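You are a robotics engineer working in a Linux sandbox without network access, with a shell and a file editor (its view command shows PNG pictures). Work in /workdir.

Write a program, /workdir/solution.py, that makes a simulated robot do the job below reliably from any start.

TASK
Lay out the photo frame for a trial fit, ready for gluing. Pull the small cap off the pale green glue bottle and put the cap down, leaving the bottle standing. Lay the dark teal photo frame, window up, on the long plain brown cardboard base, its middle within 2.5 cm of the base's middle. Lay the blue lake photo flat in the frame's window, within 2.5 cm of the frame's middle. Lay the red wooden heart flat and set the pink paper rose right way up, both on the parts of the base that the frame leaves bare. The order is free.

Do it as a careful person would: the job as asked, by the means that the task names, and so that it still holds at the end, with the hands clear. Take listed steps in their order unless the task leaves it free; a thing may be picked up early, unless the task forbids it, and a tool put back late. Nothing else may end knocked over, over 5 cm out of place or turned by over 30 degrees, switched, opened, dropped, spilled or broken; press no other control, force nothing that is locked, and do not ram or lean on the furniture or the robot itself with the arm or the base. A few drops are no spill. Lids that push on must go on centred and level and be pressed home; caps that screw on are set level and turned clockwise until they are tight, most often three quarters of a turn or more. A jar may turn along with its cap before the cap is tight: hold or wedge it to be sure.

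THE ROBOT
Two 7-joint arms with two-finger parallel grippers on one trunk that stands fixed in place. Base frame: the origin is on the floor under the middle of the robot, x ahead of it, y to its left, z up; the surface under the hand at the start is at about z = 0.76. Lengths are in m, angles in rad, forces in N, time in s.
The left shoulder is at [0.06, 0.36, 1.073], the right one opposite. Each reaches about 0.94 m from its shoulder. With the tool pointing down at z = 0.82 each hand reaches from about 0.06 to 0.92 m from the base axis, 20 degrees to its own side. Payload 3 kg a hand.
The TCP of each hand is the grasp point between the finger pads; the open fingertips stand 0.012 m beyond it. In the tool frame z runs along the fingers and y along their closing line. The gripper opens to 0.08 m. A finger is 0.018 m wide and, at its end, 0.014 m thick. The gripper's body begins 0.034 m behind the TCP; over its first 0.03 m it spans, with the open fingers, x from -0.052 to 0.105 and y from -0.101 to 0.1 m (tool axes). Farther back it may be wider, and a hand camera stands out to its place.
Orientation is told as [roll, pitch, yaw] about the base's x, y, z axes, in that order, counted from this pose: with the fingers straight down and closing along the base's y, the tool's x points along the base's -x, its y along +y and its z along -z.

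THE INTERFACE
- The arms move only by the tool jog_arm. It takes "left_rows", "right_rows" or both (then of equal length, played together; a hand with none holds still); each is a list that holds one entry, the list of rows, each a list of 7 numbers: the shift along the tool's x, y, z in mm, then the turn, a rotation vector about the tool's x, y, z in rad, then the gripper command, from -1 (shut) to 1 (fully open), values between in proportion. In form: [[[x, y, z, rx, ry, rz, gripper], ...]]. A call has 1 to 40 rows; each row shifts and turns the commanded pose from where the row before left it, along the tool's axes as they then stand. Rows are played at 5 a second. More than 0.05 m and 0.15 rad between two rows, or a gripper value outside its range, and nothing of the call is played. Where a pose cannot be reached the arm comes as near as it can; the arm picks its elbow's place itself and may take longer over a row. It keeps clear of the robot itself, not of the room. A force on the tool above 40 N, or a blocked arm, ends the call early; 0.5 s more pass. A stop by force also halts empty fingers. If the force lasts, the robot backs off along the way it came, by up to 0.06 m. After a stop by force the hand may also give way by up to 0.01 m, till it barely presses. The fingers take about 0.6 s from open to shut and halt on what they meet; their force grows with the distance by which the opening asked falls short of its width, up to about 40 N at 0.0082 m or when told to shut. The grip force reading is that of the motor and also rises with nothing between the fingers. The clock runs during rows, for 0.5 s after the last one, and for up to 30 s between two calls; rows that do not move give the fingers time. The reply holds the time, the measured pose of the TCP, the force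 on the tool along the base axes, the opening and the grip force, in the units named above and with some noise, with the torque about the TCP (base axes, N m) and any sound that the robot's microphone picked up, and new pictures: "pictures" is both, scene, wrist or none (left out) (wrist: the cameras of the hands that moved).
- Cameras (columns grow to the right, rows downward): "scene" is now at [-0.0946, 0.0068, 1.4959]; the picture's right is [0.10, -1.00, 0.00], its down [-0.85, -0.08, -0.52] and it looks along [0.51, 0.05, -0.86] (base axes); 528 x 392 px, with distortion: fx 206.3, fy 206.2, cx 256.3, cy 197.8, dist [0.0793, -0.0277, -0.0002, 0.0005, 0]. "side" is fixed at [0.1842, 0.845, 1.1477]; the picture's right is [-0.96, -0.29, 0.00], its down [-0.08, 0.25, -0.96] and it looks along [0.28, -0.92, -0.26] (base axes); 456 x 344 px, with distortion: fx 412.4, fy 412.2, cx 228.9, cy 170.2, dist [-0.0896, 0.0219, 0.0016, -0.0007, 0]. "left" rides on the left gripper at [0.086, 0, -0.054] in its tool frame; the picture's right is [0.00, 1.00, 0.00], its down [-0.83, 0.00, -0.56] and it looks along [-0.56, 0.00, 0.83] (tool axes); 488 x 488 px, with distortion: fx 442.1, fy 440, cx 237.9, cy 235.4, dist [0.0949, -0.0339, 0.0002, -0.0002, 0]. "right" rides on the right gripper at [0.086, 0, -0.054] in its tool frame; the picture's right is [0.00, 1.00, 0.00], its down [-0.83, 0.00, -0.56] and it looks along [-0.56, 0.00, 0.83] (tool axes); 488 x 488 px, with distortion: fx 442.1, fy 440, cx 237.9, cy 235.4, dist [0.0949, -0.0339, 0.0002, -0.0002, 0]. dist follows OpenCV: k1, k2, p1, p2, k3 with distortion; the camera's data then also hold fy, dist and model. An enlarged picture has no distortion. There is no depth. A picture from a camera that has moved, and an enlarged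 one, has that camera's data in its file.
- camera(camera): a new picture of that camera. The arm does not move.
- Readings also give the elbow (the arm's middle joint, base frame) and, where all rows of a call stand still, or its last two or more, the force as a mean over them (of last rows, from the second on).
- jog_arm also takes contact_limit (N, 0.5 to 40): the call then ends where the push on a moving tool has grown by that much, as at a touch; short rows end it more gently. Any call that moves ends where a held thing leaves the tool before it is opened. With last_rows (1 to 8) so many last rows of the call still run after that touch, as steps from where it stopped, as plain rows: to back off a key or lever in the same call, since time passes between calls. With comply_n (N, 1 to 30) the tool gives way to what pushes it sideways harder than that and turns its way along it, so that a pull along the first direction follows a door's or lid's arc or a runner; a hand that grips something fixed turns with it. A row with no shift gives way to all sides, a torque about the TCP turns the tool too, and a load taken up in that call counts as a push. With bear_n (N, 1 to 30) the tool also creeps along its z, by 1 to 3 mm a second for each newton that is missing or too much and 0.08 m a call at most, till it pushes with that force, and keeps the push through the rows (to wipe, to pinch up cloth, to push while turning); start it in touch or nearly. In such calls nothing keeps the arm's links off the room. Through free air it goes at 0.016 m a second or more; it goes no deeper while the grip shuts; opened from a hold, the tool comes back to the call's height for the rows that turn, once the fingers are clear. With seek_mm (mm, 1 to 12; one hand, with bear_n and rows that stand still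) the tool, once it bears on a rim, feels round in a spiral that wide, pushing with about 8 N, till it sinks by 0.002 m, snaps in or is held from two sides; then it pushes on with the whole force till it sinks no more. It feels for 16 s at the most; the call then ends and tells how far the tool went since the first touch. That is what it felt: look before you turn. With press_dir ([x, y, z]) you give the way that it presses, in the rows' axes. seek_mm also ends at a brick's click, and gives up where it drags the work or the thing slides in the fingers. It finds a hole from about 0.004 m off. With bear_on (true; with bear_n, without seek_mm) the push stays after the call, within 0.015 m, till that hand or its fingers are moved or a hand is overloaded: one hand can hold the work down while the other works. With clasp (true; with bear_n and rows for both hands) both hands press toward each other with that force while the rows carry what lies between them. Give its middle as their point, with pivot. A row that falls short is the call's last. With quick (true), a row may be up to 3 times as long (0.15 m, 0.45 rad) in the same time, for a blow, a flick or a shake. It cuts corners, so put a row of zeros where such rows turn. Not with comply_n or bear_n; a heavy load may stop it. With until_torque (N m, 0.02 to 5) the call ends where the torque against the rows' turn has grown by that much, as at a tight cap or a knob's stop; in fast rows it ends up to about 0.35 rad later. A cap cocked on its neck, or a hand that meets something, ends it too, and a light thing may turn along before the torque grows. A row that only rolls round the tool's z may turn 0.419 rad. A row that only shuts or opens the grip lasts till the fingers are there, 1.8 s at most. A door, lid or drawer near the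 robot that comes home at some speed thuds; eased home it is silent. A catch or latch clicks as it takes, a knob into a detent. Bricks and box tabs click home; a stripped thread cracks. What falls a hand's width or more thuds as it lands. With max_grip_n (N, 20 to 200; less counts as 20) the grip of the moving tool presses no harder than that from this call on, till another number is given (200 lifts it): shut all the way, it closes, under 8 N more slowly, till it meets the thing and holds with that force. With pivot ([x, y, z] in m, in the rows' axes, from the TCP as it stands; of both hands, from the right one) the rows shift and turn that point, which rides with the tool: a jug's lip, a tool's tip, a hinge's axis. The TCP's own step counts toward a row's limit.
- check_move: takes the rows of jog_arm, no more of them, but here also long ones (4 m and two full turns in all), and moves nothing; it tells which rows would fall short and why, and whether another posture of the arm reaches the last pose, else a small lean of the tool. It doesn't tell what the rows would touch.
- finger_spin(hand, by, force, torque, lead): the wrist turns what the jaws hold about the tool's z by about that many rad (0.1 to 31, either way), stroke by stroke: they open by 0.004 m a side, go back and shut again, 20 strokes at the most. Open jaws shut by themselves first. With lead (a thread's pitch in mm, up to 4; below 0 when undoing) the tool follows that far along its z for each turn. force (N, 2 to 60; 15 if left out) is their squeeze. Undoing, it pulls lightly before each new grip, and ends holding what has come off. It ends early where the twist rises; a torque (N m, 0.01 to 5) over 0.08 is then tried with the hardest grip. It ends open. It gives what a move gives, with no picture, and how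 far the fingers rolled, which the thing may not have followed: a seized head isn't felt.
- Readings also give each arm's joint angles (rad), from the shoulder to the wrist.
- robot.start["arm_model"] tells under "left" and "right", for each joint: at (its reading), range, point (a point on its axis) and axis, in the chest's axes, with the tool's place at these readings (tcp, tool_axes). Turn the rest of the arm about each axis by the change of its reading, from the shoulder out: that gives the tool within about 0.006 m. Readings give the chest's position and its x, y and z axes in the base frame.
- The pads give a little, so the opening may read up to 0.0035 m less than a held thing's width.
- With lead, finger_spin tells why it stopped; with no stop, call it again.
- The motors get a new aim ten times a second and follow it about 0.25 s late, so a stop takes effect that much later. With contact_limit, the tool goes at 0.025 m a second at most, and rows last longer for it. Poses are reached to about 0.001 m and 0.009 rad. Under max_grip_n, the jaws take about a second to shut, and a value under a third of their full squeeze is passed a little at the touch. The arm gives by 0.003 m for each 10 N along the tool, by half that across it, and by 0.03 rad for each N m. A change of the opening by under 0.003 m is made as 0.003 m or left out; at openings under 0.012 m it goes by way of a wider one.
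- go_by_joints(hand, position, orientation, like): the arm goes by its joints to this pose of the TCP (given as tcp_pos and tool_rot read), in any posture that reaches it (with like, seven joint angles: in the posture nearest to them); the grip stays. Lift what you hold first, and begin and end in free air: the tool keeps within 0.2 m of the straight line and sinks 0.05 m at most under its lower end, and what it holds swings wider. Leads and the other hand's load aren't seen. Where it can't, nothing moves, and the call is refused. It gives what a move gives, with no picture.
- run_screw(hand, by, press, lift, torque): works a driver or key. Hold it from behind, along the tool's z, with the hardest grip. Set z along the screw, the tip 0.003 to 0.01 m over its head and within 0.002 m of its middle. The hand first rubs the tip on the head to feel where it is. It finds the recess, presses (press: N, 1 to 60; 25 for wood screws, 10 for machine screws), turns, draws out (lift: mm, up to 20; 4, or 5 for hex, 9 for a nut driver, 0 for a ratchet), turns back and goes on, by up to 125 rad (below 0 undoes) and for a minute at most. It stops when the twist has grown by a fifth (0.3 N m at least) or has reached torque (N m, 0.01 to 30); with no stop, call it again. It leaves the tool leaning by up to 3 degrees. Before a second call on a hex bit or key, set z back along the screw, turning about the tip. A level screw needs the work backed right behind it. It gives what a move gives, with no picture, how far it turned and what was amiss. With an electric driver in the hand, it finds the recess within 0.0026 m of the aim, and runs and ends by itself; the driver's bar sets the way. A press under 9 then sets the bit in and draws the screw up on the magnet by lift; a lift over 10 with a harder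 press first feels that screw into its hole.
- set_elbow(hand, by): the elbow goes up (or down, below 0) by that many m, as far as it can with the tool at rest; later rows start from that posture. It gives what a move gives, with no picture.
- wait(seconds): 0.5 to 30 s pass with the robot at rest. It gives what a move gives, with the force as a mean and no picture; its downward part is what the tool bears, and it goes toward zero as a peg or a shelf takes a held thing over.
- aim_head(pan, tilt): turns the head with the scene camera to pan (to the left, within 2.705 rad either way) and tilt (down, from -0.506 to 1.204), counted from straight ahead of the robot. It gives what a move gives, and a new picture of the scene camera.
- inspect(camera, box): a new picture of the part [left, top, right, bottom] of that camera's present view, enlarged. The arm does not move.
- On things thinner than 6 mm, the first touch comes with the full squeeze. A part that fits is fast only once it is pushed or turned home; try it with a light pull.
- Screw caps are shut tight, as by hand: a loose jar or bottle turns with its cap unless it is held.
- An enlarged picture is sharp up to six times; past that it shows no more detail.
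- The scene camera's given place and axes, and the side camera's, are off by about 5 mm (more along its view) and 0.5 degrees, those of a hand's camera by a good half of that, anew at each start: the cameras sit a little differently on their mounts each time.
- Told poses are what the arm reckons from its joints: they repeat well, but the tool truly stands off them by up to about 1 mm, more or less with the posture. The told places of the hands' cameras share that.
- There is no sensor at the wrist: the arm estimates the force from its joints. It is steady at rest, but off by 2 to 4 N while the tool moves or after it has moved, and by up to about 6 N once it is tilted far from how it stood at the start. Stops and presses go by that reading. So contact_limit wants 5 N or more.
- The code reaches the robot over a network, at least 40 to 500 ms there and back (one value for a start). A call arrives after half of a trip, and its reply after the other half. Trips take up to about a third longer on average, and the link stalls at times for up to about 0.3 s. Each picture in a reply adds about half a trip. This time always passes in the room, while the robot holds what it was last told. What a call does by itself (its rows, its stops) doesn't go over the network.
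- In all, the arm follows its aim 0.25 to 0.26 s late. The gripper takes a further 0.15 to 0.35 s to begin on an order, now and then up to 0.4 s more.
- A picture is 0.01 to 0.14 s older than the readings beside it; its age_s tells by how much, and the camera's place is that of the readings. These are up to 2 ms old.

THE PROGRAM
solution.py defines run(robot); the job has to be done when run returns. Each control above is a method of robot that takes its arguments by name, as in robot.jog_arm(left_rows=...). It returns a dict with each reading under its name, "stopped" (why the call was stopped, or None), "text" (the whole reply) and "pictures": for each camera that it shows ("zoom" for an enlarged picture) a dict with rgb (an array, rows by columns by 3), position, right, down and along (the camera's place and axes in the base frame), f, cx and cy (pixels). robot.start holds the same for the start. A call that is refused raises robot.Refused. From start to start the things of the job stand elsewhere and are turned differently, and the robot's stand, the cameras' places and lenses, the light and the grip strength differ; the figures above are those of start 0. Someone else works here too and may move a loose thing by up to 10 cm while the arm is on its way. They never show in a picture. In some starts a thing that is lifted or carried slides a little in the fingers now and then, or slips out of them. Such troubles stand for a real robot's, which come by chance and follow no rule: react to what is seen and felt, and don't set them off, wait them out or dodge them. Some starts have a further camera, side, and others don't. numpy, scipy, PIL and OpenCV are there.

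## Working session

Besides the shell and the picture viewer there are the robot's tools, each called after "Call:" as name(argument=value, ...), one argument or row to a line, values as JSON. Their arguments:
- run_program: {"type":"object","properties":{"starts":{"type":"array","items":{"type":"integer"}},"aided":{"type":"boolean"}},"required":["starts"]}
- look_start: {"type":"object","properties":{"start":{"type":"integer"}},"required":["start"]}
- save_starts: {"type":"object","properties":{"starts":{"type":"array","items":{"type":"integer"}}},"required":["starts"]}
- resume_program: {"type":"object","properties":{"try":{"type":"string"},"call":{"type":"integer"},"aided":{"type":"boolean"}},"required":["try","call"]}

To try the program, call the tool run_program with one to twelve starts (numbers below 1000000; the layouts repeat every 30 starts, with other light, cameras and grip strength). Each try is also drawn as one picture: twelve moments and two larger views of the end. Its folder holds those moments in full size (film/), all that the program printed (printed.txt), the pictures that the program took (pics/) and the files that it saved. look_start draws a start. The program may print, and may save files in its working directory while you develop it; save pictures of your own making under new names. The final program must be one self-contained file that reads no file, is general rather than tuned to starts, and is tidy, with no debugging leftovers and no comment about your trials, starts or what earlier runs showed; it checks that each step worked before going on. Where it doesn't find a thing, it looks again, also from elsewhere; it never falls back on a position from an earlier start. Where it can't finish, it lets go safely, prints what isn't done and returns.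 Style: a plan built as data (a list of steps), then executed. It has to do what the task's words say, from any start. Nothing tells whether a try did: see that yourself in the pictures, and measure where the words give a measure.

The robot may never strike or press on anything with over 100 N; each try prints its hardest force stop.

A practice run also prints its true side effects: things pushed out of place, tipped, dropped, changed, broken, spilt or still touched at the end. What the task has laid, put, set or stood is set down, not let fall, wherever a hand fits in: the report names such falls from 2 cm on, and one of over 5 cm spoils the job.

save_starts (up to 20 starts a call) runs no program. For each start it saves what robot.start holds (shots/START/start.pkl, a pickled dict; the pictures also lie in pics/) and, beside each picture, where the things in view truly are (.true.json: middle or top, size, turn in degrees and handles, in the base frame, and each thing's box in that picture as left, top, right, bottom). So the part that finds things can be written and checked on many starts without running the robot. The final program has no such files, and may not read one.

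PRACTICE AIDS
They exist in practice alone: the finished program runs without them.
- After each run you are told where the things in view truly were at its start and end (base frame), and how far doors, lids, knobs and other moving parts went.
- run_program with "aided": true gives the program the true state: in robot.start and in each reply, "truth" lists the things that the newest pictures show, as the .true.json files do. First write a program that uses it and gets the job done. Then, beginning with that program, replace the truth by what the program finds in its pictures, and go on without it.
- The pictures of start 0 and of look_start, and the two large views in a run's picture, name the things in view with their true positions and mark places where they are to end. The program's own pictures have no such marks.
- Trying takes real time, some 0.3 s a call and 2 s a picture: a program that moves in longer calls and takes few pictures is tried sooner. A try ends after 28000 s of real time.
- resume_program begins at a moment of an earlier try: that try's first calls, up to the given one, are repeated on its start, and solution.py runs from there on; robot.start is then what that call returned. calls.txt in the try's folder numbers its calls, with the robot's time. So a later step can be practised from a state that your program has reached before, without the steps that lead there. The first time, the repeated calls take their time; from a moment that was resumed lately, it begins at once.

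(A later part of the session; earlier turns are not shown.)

```bash
cd /workdir; cat > tab.py <<'E'
import json,pickle,glob
import numpy as np
for s in range(40):
    th={}
    for c in ['scene','left','right','side']:
        try: d=json.load(open(f'shots/{s}/pics/000_{c}.true.json'))
        except: continue
        for t in d['things']:
            if 'centre' in t: th.setdefault(t['name'],t)
    st=pickle.load(open(f'shots/{s}/start.pkl','rb'))
    print('==',s,list(st['pictures']),st['left_tcp_pos'],st['right_tcp_pos'],st['head pan, tilt'],st['chest position'], st['pictures']['scene']['rgb'].shape, st['pictures']['scene']['f'],st['pictures']['left']['rgb'].shape, st['pictures']['left']['f'])
    for n in ['glue bottle','glue bottle cap','photo frame','cardboard base','lake photo','wooden heart','rolled paper rose']:
        t=th.get(n)
        if t is None: print('   ',n,'MISSING'); continue
        if 'size' in t: print('   ',n,t['centre'],t['size'],t['yaw'],t['tilt'],t['foot_top_z'])
        else:
            c=np.array(t['own_corners']); e=c[2]-c[1]
            print('   ',n,t['centre'],np.round([np.linalg.norm(c[1]-c[0]),np.linalg.norm(e)],3),round(np.degrees(np.arctan2(e[1],e[0]))),t['top_z'])
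    if s<3 or s==30: print('    others',[(n,t['centre']) for n,t in th.items()])
E
python3 tab.py
```

```text
== 0 ['scene', 'right', 'left', 'side'] [0.6296, 0.2819, 1.0747] [0.5343, -0.2419, 1.0892] [0.098, 1.028] [0.0001, -0.0001, 1.073] (392, 528, 3) 206.3 (488, 488, 3) 442.1
    glue bottle [0.503, 0.26, 0.824] [0.039, 0.039, 0.128] 53.0 0 [0.76, 0.888]
    glue bottle cap [0.503, 0.26, 0.88] [0.015, 0.015, 0.023] 53.0 0 [0.869, 0.892]
    photo frame [0.464, 0.041, 0.765] [0.113, 0.157, 0.01] -90.0 0 [0.76, 0.77]
    cardboard base [0.542, -0.185, 0.765] [0.106, 0.238, 0.01] 91.0 0 [0.76, 0.77]
    lake photo [0.6, -0.06, 0.761] [0.064 0.097] 7 0.762
    wooden heart [0.588, -0.29, 0.762] [0.032, 0.029, 0.004] -76.0 0 [0.76, 0.764]
    rolled paper rose [0.339, -0.341, 0.766] [0.025, 0.024, 0.012] -109.0 0 [0.76, 0.772]
    others [('glue bottle', [0.503, 0.26, 0.824]), ('photo frame', [0.464, 0.041, 0.765]), ('lake photo', [0.6, -0.06, 0.761]), ('wooden heart', [0.588, -0.29, 0.762]), ('cardboard base', [0.542, -0.185, 0.765]), ('rolled paper rose', [0.339, -0.341, 0.766]), ('glue bottle cap', [0.503, 0.26, 0.88]), ('cardboard dress cut-out', [0.655, 0.235, 0.762]), ('cardboard strut', [0.7, 0.31, 0.762]), ('marked backing board', [0.71, 0.435, 0.762]), ('poppies photo', [0.575, 0.46, 0.762]), ('glue brush', [0.816, 0.343, 0.765]), ('paint brush', [0.854, 0.373, 0.765]), ('glue pot lid', [0.915, 0.2, 0.807]), ('masking tape roll', [0.78, -0.25, 0.769])]
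== 1 ['scene', 'right', 'left', 'side'] [0.6007, 0.1749, 1.0793] [0.5827, -0.3271, 1.0729] [-0.113, 0.75] [0.0001, 0.0001, 1.0729] (392, 528, 3) 203.6 (488, 488, 3) 442.1
    glue bottle [0.726, 0.083, 0.824] [0.039, 0.039, 0.128] 149.0 0 [0.76, 0.888]
    glue bottle cap [0.726, 0.083, 0.88] [0.015, 0.015, 0.023] 149.0 0 [0.869, 0.892]
    photo frame [0.363, -0.037, 0.765] [0.113, 0.157, 0.01] -90.0 0 [0.76, 0.77]
    cardboard base [0.504, -0.296, 0.765] [0.106, 0.238, 0.01] 177.0 0 [0.76, 0.77]
    lake photo [0.6, -0.06, 0.761] [0.064 0.097] 7 0.762
    wooden heart [0.678, -0.354, 0.762] [0.032, 0.029, 0.004] -167.0 0 [0.76, 0.764]
    rolled paper rose [0.412, -0.364, 0.766] [0.025, 0.024, 0.012] 61.0 0 [0.76, 0.772]
    others [('glue bottle', [0.726, 0.083, 0.824]), ('photo frame', [0.363, -0.037, 0.765]), ('lake photo', [0.6, -0.06, 0.761]), ('wooden heart', [0.678, -0.354, 0.762]), ('cardboard base', [0.504, -0.296, 0.765]), ('rolled paper rose', [0.412, -0.364, 0.766]), ('glue bottle cap', [0.726, 0.083, 0.88]), ('cardboard dress cut-out', [0.655, 0.235, 0.762]), ('cardboard strut', [0.7, 0.31, 0.762]), ('masking tape roll', [0.78, -0.25, 0.769]), ('green paper sheet', [0.65, -0.568, 0.762]), ('glue brush', [0.816, 0.343, 0.765]), ('glue pot lid', [0.915, 0.2, 0.807]), ('marked backing board', [0.71, 0.435, 0.762]), ('poppies photo', [0.575, 0.46, 0.762])]
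== 2 ['scene', 'right', 'left', 'side'] [0.589, 0.1763, 1.1275] [0.5731, -0.3066, 1.0276] [-0.192, 0.74] [-0.0, 0.0001, 1.0731] (392, 528, 3) 228.3 (488, 488, 3) 442.1
    glue bottle [0.859, 0.038, 0.824] [0.039, 0.039, 0.128] -29.0 0 [0.76, 0.888]
    glue bottle cap [0.859, 0.038, 0.88] [0.015, 0.015, 0.023] -29.0 0 [0.869, 0.892]
    photo frame [0.469, 0.002, 0.765] [0.113, 0.157, 0.01] -90.0 0 [0.76, 0.77]
    cardboard base [0.644, -0.194, 0.765] [0.106, 0.238, 0.01] -168.0 0 [0.76, 0.77]
    lake photo [0.75, -0.01, 0.761] [0.064 0.097] 7 0.762
    wooden heart [0.817, -0.244, 0.762] [0.032, 0.029, 0.004] -131.0 0 [0.76, 0.764]
    rolled paper rose [0.549, -0.397, 0.766] [0.025, 0.024, 0.012] 6.0 0 [0.76, 0.772]
    others [('glue bottle', [0.859, 0.038, 0.824]), ('photo frame', [0.469, 0.002, 0.765]), ('lake photo', [0.75, -0.01, 0.761]), ('wooden heart', [0.817, -0.244, 0.762]), ('cardboard base', [0.644, -0.194, 0.765]), ('rolled paper rose', [0.549, -0.397, 0.766]), ('glue bottle cap', [0.859, 0.038, 0.88]), ('green paper sheet', [0.8, -0.518, 0.762]), ('cardboard dress cut-out', [0.805, 0.285, 0.762])]
== 3 ['scene', 'right', 'left', 'side'] [0.5757, 0.1728, 1.0919] [0.5896, -0.3609, 1.03] [-0.225, 0.815] [0.0001, 0.0, 1.073] (392, 528, 3) 250.8 (488, 488, 3) 442.1
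    glue bottle [0.661, 0.194, 0.824] [0.039, 0.039, 0.128] -39.0 0 [0.76, 0.888]
    glue bottle cap [0.661, 0.194, 0.88] [0.015, 0.015, 0.023] -39.0 0 [0.869, 0.892]
    photo frame [0.508, -0.033, 0.765] [0.113, 0.157, 0.01] -90.0 0 [0.76, 0.77]
    cardboard base [0.629, -0.262, 0.765] [0.106, 0.238, 0.01] 0.0 0 [0.76, 0.77]
    lake photo [0.75, -0.11, 0.761] [0.064 0.097] 7 0.762
    wooden heart [0.841, -0.278, 0.762] [0.032, 0.029, 0.004] 83.0 0 [0.76, 0.764]
    rolled paper rose [0.594, -0.463, 0.766] [0.025, 0.024, 0.012] 120.0 0 [0.76, 0.772]
== 4 ['scene', 'right', 'left', 'side'] [0.4986, 0.248, 1.0383] [0.5812, -0.2748, 1.0727] [-0.136, 0.763] [0.0001, 0.0001, 1.073] (392, 528, 3) 227.7 (488, 488, 3) 442.1
    glue bottle [0.684, 0.081, 0.824] [0.039, 0.039, 0.128] 171.0 0 [0.76, 0.888]
    glue bottle cap [0.684, 0.081, 0.88] [0.015, 0.015, 0.023] 171.0 0 [0.869, 0.892]
    photo frame [0.56, 0.103, 0.765] [0.113, 0.157, 0.01] -90.0 0 [0.76, 0.77]
    cardboard base [0.682, -0.182, 0.765] [0.106, 0.238, 0.01] -142.0 0 [0.76, 0.77]
    lake photo [0.75, -0.01, 0.761] [0.064 0.097] 7 0.762
    wooden heart [0.872, -0.288, 0.762] [0.032, 0.029, 0.004] -4.0 0 [0.76, 0.764]
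    rolled paper rose [0.517, -0.299, 0.766] [0.025, 0.024, 0.012] -150.0 0 [0.76, 0.772]
== 5 ['scene', 'right', 'left', 'side'] [0.6136, 0.1682, 1.1125] [0.529, -0.2161, 1.0817] [0.042, 0.785] [-0.0002, -0.0001, 1.0729] (392, 528, 3) 238.9 (488, 488, 3) 442.1
    glue bottle [0.687, 0.16, 0.824] [0.039, 0.039, 0.128] 105.0 0 [0.76, 0.888]
    glue bottle cap [0.687, 0.16, 0.88] [0.015, 0.015, 0.023] 105.0 0 [0.869, 0.892]
    photo frame [0.513, -0.051, 0.765] [0.113, 0.157, 0.01] -90.0 0 [0.76, 0.77]
    cardboard base [0.708, -0.234, 0.765] [0.106, 0.238, 0.01] -71.0 0 [0.76, 0.77]
    lake photo [0.8, -0.06, 0.761] [0.064 0.097] 7 0.762
    wooden heart [0.831, -0.379, 0.762] [0.032, 0.029, 0.004] -63.0 0 [0.76, 0.764]
    rolled paper rose [0.538, -0.293, 0.766] [0.025, 0.024, 0.012] 153.0 0 [0.76, 0.772]
== 6 ['scene', 'right', 'left', 'side'] [0.5602, 0.2177, 1.0708] [0.5264, -0.1886, 1.0782] [0.154, 0.815] [-0.0001, -0.0, 1.0729] (392, 528, 3) 217.4 (488, 488, 3) 442.1
    glue bottle [0.759, 0.309, 0.824] [0.039, 0.039, 0.128] -31.0 0 [0.76, 0.888]
    glue bottle cap [0.759, 0.309, 0.88] [0.015, 0.015, 0.023] -31.0 0 [0.869, 0.892]
    photo frame [0.507, -0.017, 0.765] [0.113, 0.157, 0.01] -90.0 0 [0.76, 0.77]
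    cardboard base [0.679, -0.212, 0.765] [0.106, 0.238, 0.01] 0.0 0 [0.76, 0.77]
    lake photo [0.8, -0.06, 0.761] [0.064 0.097] 7 0.762
    wooden heart [0.853, -0.257, 0.762] [0.032, 0.029, 0.004] 104.0 0 [0.76, 0.764]
    rolled paper rose [0.584, -0.239, 0.766] [0.025, 0.024, 0.012] 56.0 0 [0.76, 0.772]
== 7 ['scene', 'right', 'left', 'side'] [0.6052, 0.1891, 1.026] [0.5525, -0.1903, 1.0557] [0.19, 0.759] [-0.0, -0.0001, 1.073] (392, 528, 3) 210.3 (488, 488, 3) 442.1
    glue bottle [0.712, 0.216, 0.824] [0.039, 0.039, 0.128] -69.0 0 [0.76, 0.888]
    glue bottle cap [0.712, 0.216, 0.88] [0.015, 0.015, 0.023] -69.0 0 [0.869, 0.892]
    photo frame [0.509, -0.041, 0.765] [0.113, 0.157, 0.01] -90.0 0 [0.76, 0.77]
    cardboard base [0.691, -0.205, 0.765] [0.106, 0.238, 0.01] 106.0 0 [0.76, 0.77]
    lake photo [0.8, -0.06, 0.761] [0.064 0.097] 7 0.762
    wooden heart [0.804, -0.369, 0.762] [0.032, 0.029, 0.004] -102.0 0 [0.76, 0.764]
    rolled paper rose [0.498, -0.252, 0.766] [0.025, 0.024, 0.012] -163.0 0 [0.76, 0.772]
== 8 ['scene', 'right', 'left', 'side'] [0.5502, 0.221, 1.1196] [0.6486, -0.194, 1.1071] [0.197, 0.635] [-0.0, 0.0, 1.073] (392, 528, 3) 204.3 (488, 488, 3) 442.1
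    glue bottle [0.783, 0.173, 0.824] [0.039, 0.039, 0.128] 68.0 0 [0.76, 0.888]
    glue bottle cap [0.783, 0.173, 0.88] [0.015, 0.015, 0.023] 68.0 0 [0.869, 0.892]
    photo frame [0.459, 0.106, 0.765] [0.113, 0.157, 0.01] -90.0 0 [0.76, 0.77]
    cardboard base [0.571, -0.178, 0.765] [0.106, 0.238, 0.01] -99.0 0 [0.76, 0.77]
    lake photo [0.65, -0.01, 0.761] [0.064 0.097] 7 0.762
    wooden heart [0.744, -0.303, 0.762] [0.032, 0.029, 0.004] 156.0 0 [0.76, 0.764]
    rolled paper rose [0.503, -0.311, 0.766] [0.025, 0.024, 0.012] -60.0 0 [0.76, 0.772]
== 9 ['scene', 'right', 'left', 'side'] [0.5929, 0.2043, 1.12] [0.5683, -0.2457, 1.1219] [-0.178, 0.923] [0.0001, -0.0001, 1.0731] (392, 528, 3) 265.8 (488, 488, 3) 442.1
    glue bottle [0.801, 0.102, 0.824] [0.039, 0.039, 0.128] 27.0 0 [0.76, 0.888]
    glue bottle cap [0.801, 0.102, 0.88] [0.015, 0.015, 0.023] 27.0 0 [0.869, 0.892]
    photo frame [0.608, -0.005, 0.765] [0.113, 0.157, 0.01] -90.0 0 [0.76, 0.77]
    cardboard base [0.629, -0.212, 0.765] [0.106, 0.238, 0.01] 0.0 0 [0.76, 0.77]
    lake photo [0.75, -0.06, 0.761] [0.064 0.097] 7 0.762
    wooden heart [0.775, -0.251, 0.762] [0.032, 0.029, 0.004] 133.0 0 [0.76, 0.764]
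    rolled paper rose [0.516, -0.382, 0.766] [0.025, 0.024, 0.012] -10.0 0 [0.76, 0.772]
== 10 ['scene', 'right', 'left', 'side'] [0.5431, 0.2133, 1.0927] [0.6181, -0.2956, 1.1238] [-0.237, 0.787] [-0.0001, -0.0002, 1.0731] (392, 528, 3) 255.9 (488, 488, 3) 442.1
    glue bottle [0.75, 0.106, 0.824] [0.039, 0.039, 0.128] 121.0 0 [0.76, 0.888]
    glue bottle cap [0.75, 0.106, 0.88] [0.015, 0.015, 0.023] 121.0 0 [0.869, 0.892]
    photo frame [0.431, -0.006, 0.765] [0.113, 0.157, 0.01] -90.0 0 [0.76, 0.77]
    cardboard base [0.629, -0.262, 0.765] [0.106, 0.238, 0.01] 0.0 0 [0.76, 0.77]
    lake photo [0.75, -0.11, 0.761] [0.064 0.097] 7 0.762
    wooden heart [0.743, -0.282, 0.762] [0.032, 0.029, 0.004] 86.0 0 [0.76, 0.764]
    rolled paper rose [0.581, -0.418, 0.766] [0.025, 0.024, 0.012] 37.0 0 [0.76, 0.772]
== 11 ['scene', 'right', 'left', 'side'] [0.5177, 0.1781, 1.0581] [0.6146, -0.2912, 1.0424] [-0.232, 0.77] [0.0001, 0.0, 1.073] (392, 528, 3) 209.7 (488, 488, 3) 442.1
    glue bottle [0.828, -0.009, 0.824] [0.039, 0.039, 0.128] 152.0 0 [0.76, 0.888]
    glue bottle cap [0.828, -0.009, 0.88] [0.015, 0.015, 0.023] 152.0 0 [0.869, 0.892]
    photo frame [0.412, 0.051, 0.765] [0.113, 0.157, 0.01] -90.0 0 [0.76, 0.77]
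    cardboard base [0.579, -0.212, 0.765] [0.106, 0.238, 0.01] 0.0 0 [0.76, 0.77]
    lake photo [0.7, -0.06, 0.761] [0.064 0.097] 7 0.762
    wooden heart [0.799, -0.239, 0.762] [0.032, 0.029, 0.004] 125.0 0 [0.76, 0.764]
    rolled paper rose [0.483, -0.359, 0.766] [0.025, 0.024, 0.012] -59.0 0 [0.76, 0.772]
== 12 ['scene', 'right', 'left', 'side'] [0.5624, 0.1809, 1.0698] [0.4213, -0.3254, 1.0341] [-0.08, 0.604] [-0.0, -0.0, 1.073] (392, 528, 3) 210.9 (488, 488, 3) 442.1
    glue bottle [0.841, 0.007, 0.824] [0.039, 0.039, 0.128] -130.0 0 [0.76, 0.888]
    glue bottle cap [0.841, 0.007, 0.88] [0.015, 0.015, 0.023] -130.0 0 [0.869, 0.892]
    photo frame [0.593, -0.071, 0.765] [0.113, 0.157, 0.01] -90.0 0 [0.76, 0.77]
    cardboard base [0.629, -0.262, 0.765] [0.106, 0.238, 0.01] 0.0 0 [0.76, 0.77]
    lake photo [0.75, -0.11, 0.761] [0.064 0.097] 7 0.762
    wooden heart [0.769, -0.423, 0.762] [0.032, 0.029, 0.004] 118.0 0 [0.76, 0.764]
    rolled paper rose [0.414, -0.383, 0.766] [0.025, 0.024, 0.012] 130.0 0 [0.76, 0.772]
== 13 ['scene', 'right', 'left', 'side'] [0.6231, 0.2761, 1.0372] [0.5563, -0.2083, 1.0769] [0.201, 0.941] [0.0001, -0.0001, 1.073] (392, 528, 3) 208.8 (488, 488, 3) 442.1
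    glue bottle [0.581, 0.216, 0.824] [0.039, 0.039, 0.128] 5.0 0 [0.76, 0.888]
    glue bottle cap [0.581, 0.216, 0.88] [0.015, 0.015, 0.023] 5.0 0 [0.869, 0.892]
    photo frame [0.397, 0.036, 0.765] [0.113, 0.157, 0.01] -90.0 0 [0.76, 0.77]
    cardboard base [0.551, -0.202, 0.765] [0.106, 0.238, 0.01] 71.0 0 [0.76, 0.77]
    lake photo [0.65, -0.01, 0.761] [0.064 0.097] 7 0.762
    wooden heart [0.747, -0.222, 0.762] [0.032, 0.029, 0.004] -51.0 0 [0.76, 0.764]
    rolled paper rose [0.462, -0.346, 0.766] [0.025, 0.024, 0.012] 151.0 0 [0.76, 0.772]
== 14 ['scene', 'right', 'left', 'side'] [0.612, 0.1685, 1.0864] [0.5311, -0.2669, 1.0908] [-0.148, 0.801] [0.0001, 0.0, 1.0728] (392, 528, 3) 209.9 (488, 488, 3) 442.1
    glue bottle [0.644, 0.012, 0.824] [0.039, 0.039, 0.128] -133.0 0 [0.76, 0.888]
    glue bottle cap [0.644, 0.012, 0.88] [0.015, 0.015, 0.023] -133.0 0 [0.869, 0.892]
    photo frame [0.482, -0.029, 0.765] [0.113, 0.157, 0.01] -90.0 0 [0.76, 0.77]
    cardboard base [0.596, -0.178, 0.765] [0.106, 0.238, 0.01] 84.0 0 [0.76, 0.77]
    lake photo [0.7, -0.06, 0.761] [0.064 0.097] 7 0.762
    wooden heart [0.69, -0.288, 0.762] [0.032, 0.029, 0.004] -85.0 0 [0.76, 0.764]
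    rolled paper rose [0.443, -0.321, 0.766] [0.025, 0.024, 0.012] 75.0 0 [0.76, 0.772]
== 15 ['scene', 'right', 'left', 'side'] [0.583, 0.2768, 1.0627] [0.5883, -0.2459, 1.1031] [0.204, 0.618] [0.0, 0.0001, 1.073] (392, 528, 3) 214.3 (488, 488, 3) 442.1
    glue bottle [0.886, 0.096, 0.824] [0.039, 0.039, 0.128] 71.0 0 [0.76, 0.888]
    glue bottle cap [0.886, 0.096, 0.88] [0.015, 0.015, 0.023] 71.0 0 [0.869, 0.892]
    photo frame [0.526, 0.093, 0.765] [0.113, 0.157, 0.01] -90.0 0 [0.76, 0.77]
    cardboard base [0.679, -0.212, 0.765] [0.106, 0.238, 0.01] 0.0 0 [0.76, 0.77]
    lake photo [0.8, -0.06, 0.761] [0.064 0.097] 7 0.762
    wooden heart [0.851, -0.245, 0.762] [0.032, 0.029, 0.004] 12.0 0 [0.76, 0.764]
    rolled paper rose [0.54, -0.276, 0.766] [0.025, 0.024, 0.012] -3.0 0 [0.76, 0.772]
== 16 ['scene', 'right', 'left', 'side'] [0.5844, 0.3052, 1.0756] [0.6365, -0.2624, 1.0798] [-0.161, 0.855] [0.0, 0.0001, 1.073] (392, 528, 3) 232.5 (488, 488, 3) 442.1
    glue bottle [0.752, 0.312, 0.824] [0.039, 0.039, 0.128] 27.0 0 [0.76, 0.888]
    glue bottle cap [0.752, 0.312, 0.88] [0.015, 0.015, 0.023] 27.0 0 [0.869, 0.892]
    photo frame [0.445, -0.035, 0.765] [0.113, 0.157, 0.01] -90.0 0 [0.76, 0.77]
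    cardboard base [0.629, -0.212, 0.765] [0.106, 0.238, 0.01] 0.0 0 [0.76, 0.77]
    lake photo [0.75, -0.06, 0.761] [0.064 0.097] 7 0.762
    wooden heart [0.79, -0.375, 0.762] [0.032, 0.029, 0.004] -24.0 0 [0.76, 0.764]
    rolled paper rose [0.517, -0.373, 0.766] [0.025, 0.024, 0.012] 136.0 0 [0.76, 0.772]
== 17 ['scene', 'right', 'left', 'side'] [0.6294, 0.2495, 1.0825] [0.6075, -0.2292, 1.0938] [-0.096, 0.696] [-0.0, -0.0001, 1.0731] (392, 528, 3) 231.4 (488, 488, 3) 442.1
    glue bottle [0.915, 0.103, 0.824] [0.039, 0.039, 0.128] 27.0 0 [0.76, 0.888]
    glue bottle cap [0.915, 0.103, 0.88] [0.015, 0.015, 0.023] 27.0 0 [0.869, 0.892]
    photo frame [0.598, 0.041, 0.765] [0.113, 0.157, 0.01] -90.0 0 [0.76, 0.77]
    cardboard base [0.683, -0.199, 0.765] [0.106, 0.238, 0.01] 105.0 0 [0.76, 0.77]
    lake photo [0.75, -0.06, 0.761] [0.064 0.097] 7 0.762
    wooden heart [0.804, -0.368, 0.762] [0.032, 0.029, 0.004] 80.0 0 [0.76, 0.764]
    rolled paper rose [0.477, -0.321, 0.766] [0.025, 0.024, 0.012] -156.0 0 [0.76, 0.772]
== 18 ['scene', 'right', 'left', 'side'] [0.6635, 0.1875, 1.0462] [0.491, -0.2877, 1.0686] [-0.206, 0.805] [-0.0001, 0.0001, 1.073] (392, 528, 3) 203.2 (488, 488, 3) 442.1
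< truncated lines 149-165 >
...[0.76, 0.888]
    glue bottle cap [0.875, 0.112, 0.88] [0.015, 0.015, 0.023] -31.0 0 [0.869, 0.892]
    photo frame [0.545, 0.135, 0.765] [0.113, 0.157, 0.01] -90.0 0 [0.76, 0.77]
    cardboard base [0.679, -0.162, 0.765] [0.106, 0.238, 0.01] 0.0 0 [0.76, 0.77]
    lake photo [0.8, -0.01, 0.761] [0.064 0.097] 7 0.762
    wooden heart [0.815, -0.246, 0.762] [0.032, 0.029, 0.004] 73.0 0 [0.76, 0.764]
    rolled paper rose [0.498, -0.261, 0.766] [0.025, 0.024, 0.012] -146.0 0 [0.76, 0.772]
== 21 ['scene', 'right', 'left', 'side'] [0.528, 0.2375, 1.1069] [0.6139, -0.1502, 1.0227] [0.051, 0.841] [0.0001, -0.0, 1.0729] (392, 528, 3) 251.4 (488, 488, 3) 442.1
    glue bottle [0.78, 0.31, 0.824] [0.039, 0.039, 0.128] -132.0 0 [0.76, 0.888]
    glue bottle cap [0.78, 0.31, 0.88] [0.015, 0.015, 0.023] -132.0 0 [0.869, 0.892]
    photo frame [0.621, 0.07, 0.765] [0.113, 0.157, 0.01] -90.0 0 [0.76, 0.77]
    cardboard base [0.7, -0.179, 0.765] [0.106, 0.238, 0.01] 78.0 0 [0.76, 0.77]
    lake photo [0.8, -0.06, 0.761] [0.064 0.097] 7 0.762
    wooden heart [0.806, -0.292, 0.762] [0.032, 0.029, 0.004] 67.0 0 [0.76, 0.764]
    rolled paper rose [0.496, -0.281, 0.766] [0.025, 0.024, 0.012] 40.0 0 [0.76, 0.772]
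== 22 ['scene', 'right', 'left', 'side'] [0.507, 0.1439, 1.1226] [0.6231, -0.2495, 1.0636] [-0.209, 0.916] [0.0001, 0.0, 1.0729] (392, 528, 3) 225.4 (488, 488, 3) 442.1
    glue bottle [0.826, 0.146, 0.824] [0.039, 0.039, 0.128] 121.0 0 [0.76, 0.888]
    glue bottle cap [0.826, 0.146, 0.88] [0.015, 0.015, 0.023] 121.0 0 [0.869, 0.892]
    photo frame [0.567, -0.024, 0.765] [0.113, 0.157, 0.01] -90.0 0 [0.76, 0.77]
    cardboard base [0.723, -0.265, 0.765] [0.106, 0.238, 0.01] 38.0 0 [0.76, 0.77]
    lake photo [0.8, -0.06, 0.761] [0.064 0.097] 7 0.762
    wooden heart [0.897, -0.309, 0.762] [0.032, 0.029, 0.004] 34.0 0 [0.76, 0.764]
    rolled paper rose [0.605, -0.421, 0.766] [0.025, 0.024, 0.012] -55.0 0 [0.76, 0.772]
== 23 ['scene', 'right', 'left', 'side'] [0.5234, 0.2796, 1.0261] [0.6144, -0.2456, 1.0747] [0.005, 0.96] [-0.0001, -0.0, 1.0729] (392, 528, 3) 226.1 (488, 488, 3) 442.1
    glue bottle [0.724, 0.253, 0.824] [0.039, 0.039, 0.128] 30.0 0 [0.76, 0.888]
    glue bottle cap [0.724, 0.253, 0.88] [0.015, 0.015, 0.023] 30.0 0 [0.869, 0.892]
    photo frame [0.319, -0.048, 0.765] [0.113, 0.157, 0.01] -90.0 0 [0.76, 0.77]
    cardboard base [0.479, -0.112, 0.765] [0.106, 0.238, 0.01] 0.0 0 [0.76, 0.77]
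    lake photo [0.6, 0.04, 0.761] [0.064 0.097] 7 0.762
    wooden heart [0.647, -0.19, 0.762] [0.032, 0.029, 0.004] 0.0 0 [0.76, 0.764]
    rolled paper rose [0.398, -0.316, 0.766] [0.025, 0.024, 0.012] -124.0 0 [0.76, 0.772]
== 24 ['scene', 'right', 'left', 'side'] [0.6198, 0.2215, 1.1059] [0.5844, -0.3471, 1.0552] [-0.08, 0.951] [-0.0001, 0.0001, 1.0731] (392, 528, 3) 233.4 (488, 488, 3) 442.1
    glue bottle [0.793, 0.116, 0.824] [0.039, 0.039, 0.128] -126.0 0 [0.76, 0.888]
    glue bottle cap [0.793, 0.116, 0.88] [0.015, 0.015, 0.023] -126.0 0 [0.869, 0.892]
    photo frame [0.346, -0.118, 0.765] [0.113, 0.157, 0.01] -90.0 0 [0.76, 0.77]
    cardboard base [0.605, -0.214, 0.765] [0.106, 0.238, 0.01] 93.0 0 [0.76, 0.77]
    lake photo [0.65, -0.11, 0.761] [0.064 0.097] 7 0.762
    wooden heart [0.667, -0.411, 0.762] [0.032, 0.029, 0.004] -22.0 0 [0.76, 0.764]
    rolled paper rose [0.382, -0.275, 0.766] [0.025, 0.024, 0.012] -122.0 0 [0.76, 0.772]
== 25 ['scene', 'right', 'left', 'side'] [0.5794, 0.3289, 1.0909] [0.6444, -0.2346, 1.0342] [0.127, 0.667] [0.0003, 0.0, 1.0729] (392, 528, 3) 215.3 (488, 488, 3) 442.1
    glue bottle [0.635, 0.326, 0.824] [0.039, 0.039, 0.128] -74.0 0 [0.76, 0.888]
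    glue bottle cap [0.635, 0.326, 0.88] [0.015, 0.015, 0.023] -74.0 0 [0.869, 0.892]
    photo frame [0.535, 0.048, 0.765] [0.113, 0.157, 0.01] -90.0 0 [0.76, 0.77]
    cardboard base [0.579, -0.212, 0.765] [0.106, 0.238, 0.01] 0.0 0 [0.76, 0.77]
    lake photo [0.7, -0.06, 0.761] [0.064 0.097] 7 0.762
    wooden heart [0.7, -0.246, 0.762] [0.032, 0.029, 0.004] -7.0 0 [0.76, 0.764]
    rolled paper rose [0.423, -0.299, 0.766] [0.025, 0.024, 0.012] -114.0 0 [0.76, 0.772]
== 26 ['scene', 'right', 'left', 'side'] [0.6187, 0.2413, 1.0235] [0.5346, -0.2164, 1.0784] [-0.002, 0.716] [-0.0, 0.0, 1.0729] (392, 528, 3) 219.6 (488, 488, 3) 442.1
    glue bottle [0.626, 0.062, 0.824] [0.039, 0.039, 0.128] 63.0 0 [0.76, 0.888]
    glue bottle cap [0.626, 0.062, 0.88] [0.015, 0.015, 0.023] 63.0 0 [0.869, 0.892]
    photo frame [0.462, 0.047, 0.765] [0.113, 0.157, 0.01] -90.0 0 [0.76, 0.77]
    cardboard base [0.54, -0.187, 0.765] [0.106, 0.238, 0.01] 98.0 0 [0.76, 0.77]
    lake photo [0.6, -0.06, 0.761] [0.064 0.097] 7 0.762
    wooden heart [0.658, -0.289, 0.762] [0.032, 0.029, 0.004] -8.0 0 [0.76, 0.764]
    rolled paper rose [0.481, -0.379, 0.766] [0.025, 0.024, 0.012] -150.0 0 [0.76, 0.772]
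== 27 ['scene', 'right', 'left', 'side'] [0.6306, 0.2768, 1.0638] [0.6504, -0.2427, 1.0648] [0.016, 0.627] [-0.0, -0.0, 1.0731] (392, 528, 3) 240.2 (488, 488, 3) 442.1
    glue bottle [0.701, 0.278, 0.824] [0.039, 0.039, 0.128] -114.0 0 [0.76, 0.888]
    glue bottle cap [0.701, 0.278, 0.88] [0.015, 0.015, 0.023] -114.0 0 [0.869, 0.892]
    photo frame [0.564, 0.04, 0.765] [0.113, 0.157, 0.01] -90.0 0 [0.76, 0.77]
    cardboard base [0.7, -0.211, 0.765] [0.106, 0.238, 0.01] -166.0 0 [0.76, 0.77]
    lake photo [0.8, -0.01, 0.761] [0.064 0.097] 7 0.762
    wooden heart [0.839, -0.314, 0.762] [0.032, 0.029, 0.004] 144.0 0 [0.76, 0.764]
    rolled paper rose [0.552, -0.31, 0.766] [0.025, 0.024, 0.012] 13.0 0 [0.76, 0.772]
== 28 ['scene', 'right', 'left', 'side'] [0.5079, 0.2478, 1.1083] [0.6412, -0.1184, 1.0319] [-0.063, 0.735] [-0.0, -0.0002, 1.073] (392, 528, 3) 215.7 (488, 488, 3) 442.1
    glue bottle [0.679, 0.364, 0.824] [0.039, 0.039, 0.128] -120.0 0 [0.76, 0.888]
    glue bottle cap [0.679, 0.364, 0.88] [0.015, 0.015, 0.023] -120.0 0 [0.869, 0.892]
    photo frame [0.548, 0.079, 0.765] [0.113, 0.157, 0.01] -90.0 0 [0.76, 0.77]
    cardboard base [0.629, -0.162, 0.765] [0.106, 0.238, 0.01] 0.0 0 [0.76, 0.77]
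    lake photo [0.75, -0.01, 0.761] [0.064 0.097] 7 0.762
    wooden heart [0.769, -0.197, 0.762] [0.032, 0.029, 0.004] -46.0 0 [0.76, 0.764]
    rolled paper rose [0.539, -0.329, 0.766] [0.025, 0.024, 0.012] -173.0 0 [0.76, 0.772]
== 29 ['scene', 'right', 'left', 'side'] [0.511, 0.2411, 1.0792] [0.5434, -0.1259, 1.0927] [0.225, 0.827] [-0.0002, 0.0, 1.0731] (392, 528, 3) 234.8 (488, 488, 3) 442.1
    glue bottle [0.786, 0.192, 0.824] [0.039, 0.039, 0.128] 23.0 0 [0.76, 0.888]
    glue bottle cap [0.786, 0.192, 0.88] [0.015, 0.015, 0.023] 23.0 0 [0.869, 0.892]
    photo frame [0.353, 0.098, 0.765] [0.113, 0.157, 0.01] -90.0 0 [0.76, 0.77]
    cardboard base [0.479, -0.112, 0.765] [0.106, 0.238, 0.01] 0.0 0 [0.76, 0.77]
    lake photo [0.6, 0.04, 0.761] [0.064 0.097] 7 0.762
    wooden heart [0.629, -0.232, 0.762] [0.032, 0.029, 0.004] 37.0 0 [0.76, 0.764]
    rolled paper rose [0.424, -0.334, 0.766] [0.025, 0.024, 0.012] -4.0 0 [0.76, 0.772]
== 30 ['scene', 'right', 'left', 'side'] [0.5733, 0.3263, 1.1155] [0.552, -0.1584, 1.0691] [-0.084, 0.862] [-0.0, -0.0001, 1.0731] (392, 528, 3) 268.7 (488, 488, 3) 442.1
    glue bottle [0.503, 0.26, 0.824] [0.039, 0.039, 0.128] 53.0 0 [0.76, 0.888]
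    glue bottle cap [0.503, 0.26, 0.88] [0.015, 0.015, 0.023] 53.0 0 [0.869, 0.892]
    photo frame [0.464, 0.041, 0.765] [0.113, 0.157, 0.01] -90.0 0 [0.76, 0.77]
    cardboard base [0.542, -0.185, 0.765] [0.106, 0.238, 0.01] 91.0 0 [0.76, 0.77]
    lake photo [0.6, -0.06, 0.761] [0.064 0.097] 7 0.762
    wooden heart [0.588, -0.29, 0.762] [0.032, 0.029, 0.004] -76.0 0 [0.76, 0.764]
    rolled paper rose [0.339, -0.341, 0.766] [0.025, 0.024, 0.012] -109.0 0 [0.76, 0.772]
    others [('glue bottle', [0.503, 0.26, 0.824]), ('photo frame', [0.464, 0.041, 0.765]), ('lake photo', [0.6, -0.06, 0.761]), ('wooden heart', [0.588, -0.29, 0.762]), ('cardboard base', [0.542, -0.185, 0.765]), ('rolled paper rose', [0.339, -0.341, 0.766]), ('glue bottle cap', [0.503, 0.26, 0.88]), ('cardboard strut', [0.7, 0.31, 0.762]), ('cardboard dress cut-out', [0.655, 0.235, 0.762]), ('poppies photo', [0.575, 0.46, 0.762]), ('masking tape roll', [0.78, -0.25, 0.769]), ('marked backing board', [0.71, 0.435, 0.762]), ('glue brush', [0.816, 0.343, 0.765]), ('teal cover paper', [0.64, 0.59, 0.76])]
== 31 ['scene', 'right', 'left', 'side'] [0.6075, 0.1463, 1.0402] [0.5872, -0.314, 1.0489] [0.023, 0.967] [-0.0001, 0.0002, 1.0729] (392, 528, 3) 265.4 (488, 488, 3) 442.1
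    glue bottle [0.726, 0.083, 0.824] [0.039, 0.039, 0.128] 149.0 0 [0.76, 0.888]
    glue bottle cap [0.726, 0.083, 0.88] [0.015, 0.015, 0.023] 149.0 0 [0.869, 0.892]
    photo frame [0.363, -0.037, 0.765] [0.113, 0.157, 0.01] -90.0 0 [0.76, 0.77]
    cardboard base [0.504, -0.296, 0.765] [0.106, 0.238, 0.01] 177.0 0 [0.76, 0.77]
    lake photo [0.6, -0.06, 0.761] [0.064 0.097] 7 0.762
    wooden heart [0.678, -0.354, 0.762] [0.032, 0.029, 0.004] -167.0 0 [0.76, 0.764]
    rolled paper rose [0.412, -0.364, 0.766] [0.025, 0.024, 0.012] 61.0 0 [0.76, 0.772]
== 32 ['scene', 'right', 'left', 'side'] [0.5599, 0.2104, 1.1273] [0.5108, -0.2191, 1.0715] [0.115, 0.836] [-0.0001, 0.0002, 1.073] (392, 528, 3) 249.4 (488, 488, 3) 442.1
    glue bottle [0.859, 0.038, 0.824] [0.039, 0.039, 0.128] -29.0 0 [0.76, 0.888]
    glue bottle cap [0.859, 0.038, 0.88] [0.015, 0.015, 0.023] -29.0 0 [0.869, 0.892]
    photo frame [0.469, 0.002, 0.765] [0.113, 0.157, 0.01] -90.0 0 [0.76, 0.77]
    cardboard base [0.644, -0.194, 0.765] [0.106, 0.238, 0.01] -168.0 0 [0.76, 0.77]
    lake photo [0.75, -0.01, 0.761] [0.064 0.097] 7 0.762
    wooden heart [0.817, -0.244, 0.762] [0.032, 0.029, 0.004] -131.0 0 [0.76, 0.764]
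    rolled paper rose [0.549, -0.397, 0.766] [0.025, 0.024, 0.012] 6.0 0 [0.76, 0.772]
== 33 ['scene', 'right', 'left', 'side'] [0.577, 0.1793, 1.0592] [0.455, -0.2485, 1.0374] [-0.126, 0.965] [-0.0001, 0.0001, 1.0731] (392, 528, 3) 204.7 (488, 488, 3) 442.1
    glue bottle [0.661, 0.194, 0.824] [0.039, 0.039, 0.128] -39.0 0 [0.76, 0.888]
    glue bottle cap [0.661, 0.194, 0.88] [0.015, 0.015, 0.023] -39.0 0 [0.869, 0.892]
    photo frame [0.508, -0.033, 0.765] [0.113, 0.157, 0.01] -90.0 0 [0.76, 0.77]
    cardboard base [0.629, -0.262, 0.765] [0.106, 0.238, 0.01] 0.0 0 [0.76, 0.77]
    lake photo [0.75, -0.11, 0.761] [0.064 0.097] 7 0.762
    wooden heart [0.842, -0.278, 0.762] [0.032, 0.029, 0.004] 83.0 0 [0.76, 0.764]
    rolled paper rose [0.594, -0.463, 0.766] [0.025, 0.024, 0.012] 120.0 0 [0.76, 0.772]
== 34 ['scene', 'right', 'left', 'side'] [0.5098, 0.1994, 1.1207] [0.6333, -0.203, 1.0682] [0.187, 0.852] [-0.0002, 0.0001, 1.073] (392, 528, 3) 240.2 (488, 488, 3) 442.1
    glue bottle [0.684, 0.081, 0.824] [0.039, 0.039, 0.128] 171.0 0 [0.76, 0.888]
    glue bottle cap [0.684, 0.081, 0.88] [0.015, 0.015, 0.023] 171.0 0 [0.869, 0.892]
    photo frame [0.56, 0.103, 0.765] [0.113, 0.157, 0.01] -90.0 0 [0.76, 0.77]
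    cardboard base [0.682, -0.182, 0.765] [0.106, 0.238, 0.01] -142.0 0 [0.76, 0.77]
    lake photo [0.75, -0.01, 0.761] [0.064 0.097] 7 0.762
    wooden heart [0.872, -0.288, 0.762] [0.032, 0.029, 0.004] -4.0 0 [0.76, 0.764]
    rolled paper rose [0.517, -0.299, 0.766] [0.025, 0.024, 0.012] -150.0 0 [0.76, 0.772]
== 35 ['scene', 'right', 'left', 'side'] [0.5496, 0.1643, 1.0438] [0.5161, -0.2128, 1.0264] [0.082, 0.73] [0.0001, 0.0, 1.073] (392, 528, 3) 228.1 (488, 488, 3) 442.1
    glue bottle [0.687, 0.16, 0.824] [0.039, 0.039, 0.128] 105.0 0 [0.76, 0.888]
    glue bottle cap [0.687, 0.16, 0.88] [0.015, 0.015, 0.023] 105.0 0 [0.869, 0.892]
    photo frame [0.513, -0.051, 0.765] [0.113, 0.157, 0.01] -90.0 0 [0.76, 0.77]
    cardboard base [0.708, -0.234, 0.765] [0.106, 0.238, 0.01] -71.0 0 [0.76, 0.77]
    lake photo [0.8, -0.06, 0.761] [0.064 0.097] 7 0.762
    wooden heart [0.831, -0.379, 0.762] [0.032, 0.029, 0.004] -63.0 0 [0.76, 0.764]
    rolled paper rose [0.538, -0.293, 0.766] [0.025, 0.024, 0.012] 153.0 0 [0.76, 0.772]
== 36 ['scene', 'right', 'left', 'side'] [0.5562, 0.2462, 1.0462] [0.6656, -0.1981, 1.067] [-0.035, 0.763] [0.0001, 0.0001, 1.0732] (392, 528, 3) 259.4 (488, 488, 3) 442.1
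    glue bottle [0.759, 0.309, 0.824] [0.039, 0.039, 0.128] -31.0 0 [0.76, 0.888]
    glue bottle cap [0.759, 0.309, 0.88] [0.015, 0.015, 0.023] -31.0 0 [0.869, 0.892]
    photo frame [0.507, -0.017, 0.765] [0.113, 0.157, 0.01] -90.0 0 [0.76, 0.77]
    cardboard base [0.679, -0.212, 0.765] [0.106, 0.238, 0.01] 0.0 0 [0.76, 0.77]
    lake photo [0.8, -0.06, 0.761] [0.064 0.097] 7 0.762
    wooden heart [0.853, -0.257, 0.762] [0.032, 0.029, 0.004] 104.0 0 [0.76, 0.764]
    rolled paper rose [0.584, -0.239, 0.766] [0.025, 0.024, 0.012] 56.0 0 [0.76, 0.772]
== 37 ['scene', 'right', 'left', 'side'] [0.4963, 0.2213, 1.0472] [0.4726, -0.2221, 1.0875] [0.101, 0.988] [-0.0, -0.0, 1.0731] (392, 528, 3) 203.6 (488, 488, 3) 442.1
    glue bottle [0.712, 0.216, 0.824] [0.039, 0.039, 0.128] -69.0 0 [0.76, 0.888]
    glue bottle cap [0.712, 0.216, 0.88] [0.015, 0.015, 0.023] -69.0 0 [0.869, 0.892]
    photo frame [0.509, -0.041, 0.765] [0.113, 0.157, 0.01] -90.0 0 [0.76, 0.77]
    cardboard base [0.691, -0.205, 0.765] [0.106, 0.238, 0.01] 106.0 0 [0.76, 0.77]
    lake photo [0.8, -0.06, 0.761] [0.064 0.097] 7 0.762
    wooden heart [0.804, -0.369, 0.762] [0.032, 0.029, 0.004] -102.0 0 [0.76, 0.764]
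    rolled paper rose [0.498, -0.252, 0.766] [0.025, 0.024, 0.012] -163.0 0 [0.76, 0.772]
== 38 ['scene', 'right', 'left', 'side'] [0.5087, 0.2924, 1.0699] [0.5189, -0.2277, 1.0343] [0.18, 0.73] [0.0001, -0.0001, 1.073] (392, 528, 3) 203.5 (488, 488, 3) 442.1
    glue bottle [0.783, 0.173, 0.824] [0.039, 0.039, 0.128] 68.0 0 [0.76, 0.888]
    glue bottle cap [0.783, 0.173, 0.88] [0.015, 0.015, 0.023] 68.0 0 [0.869, 0.892]
    photo frame [0.459, 0.106, 0.765] [0.113, 0.157, 0.01] -90.0 0 [0.76, 0.77]
    cardboard base [0.571, -0.178, 0.765] [0.106, 0.238, 0.01] -99.0 0 [0.76, 0.77]
    lake photo [0.65, -0.01, 0.761] [0.064 0.097] 7 0.762
    wooden heart [0.744, -0.303, 0.762] [0.032, 0.029, 0.004] 156.0 0 [0.76, 0.764]
    rolled paper rose [0.503, -0.311, 0.766] [0.025, 0.024, 0.012] -60.0 0 [0.76, 0.772]
== 39 ['scene', 'right', 'left', 'side'] [0.6183, 0.2725, 1.0531] [0.5278, -0.275, 1.0779] [-0.075, 0.843] [-0.0001, -0.0, 1.0728] (392, 528, 3) 243.8 (488, 488, 3) 442.1
    glue bottle [0.801, 0.102, 0.824] [0.039, 0.039, 0.128] 27.0 0 [0.76, 0.888]
    glue bottle cap [0.801, 0.102, 0.88] [0.015, 0.015, 0.023] 27.0 0 [0.869, 0.892]
    photo frame [0.608, -0.005, 0.765] [0.113, 0.157, 0.01] -90.0 0 [0.76, 0.77]
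    cardboard base [0.629, -0.212, 0.765] [0.106, 0.238, 0.01] 0.0 0 [0.76, 0.77]
    lake photo [0.75, -0.06, 0.761] [0.064 0.097] 7 0.762
    wooden heart [0.775, -0.251, 0.762] [0.032, 0.029, 0.004] 133.0 0 [0.76, 0.764]
    rolled paper rose [0.516, -0.382, 0.766] [0.025, 0.024, 0.012] -10.0 0 [0.76, 0.772]
```

```bash
cd /workdir; cat > mont.py <<'E'
import pickle,sys,cv2,numpy as np
def mont(ims,cols,out,scale=1):
    h=max(i.shape[0] for i in ims); w=max(i.shape[1] for i in ims)
    rows=(len(ims)+cols-1)//cols
    M=np.zeros((rows*h,cols*w,3),np.uint8)
    for k,i in enumerate(ims):
        M[k//cols*h:k//cols*h+i.shape[0],k%cols*w:k%cols*w+i.shape[1]]=i
    if scale!=1: M=cv2.resize(M,None,fx=scale,fy=scale,interpolation=cv2.INTER_CUBIC if scale>1 else cv2.INTER_AREA)
    cv2.imwrite(out,M[:,:,::-1])
if __name__=='__main__':
    cam=sys.argv[1]; ss=[int(a) for a in sys.argv[2:]]
    ims=[]
    for s in ss:
        im=pickle.load(open(f'shots/{s}/start.pkl','rb'))['pictures'][cam]['rgb'].copy()
        cv2.putText(im,str(s),(5,20),0,0.7,(255,255,0),2); ims.append(im)
    mont(ims,3,f'/tmp/m_{cam}.png')
E
python3 mont.py scene 1 2 3 5 9 12 17 23 24; python3 mont.py right 1 2 3 5 9 12; python3 mont.py left 1 2 3 5 9 12
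```

```text
(no output)
```

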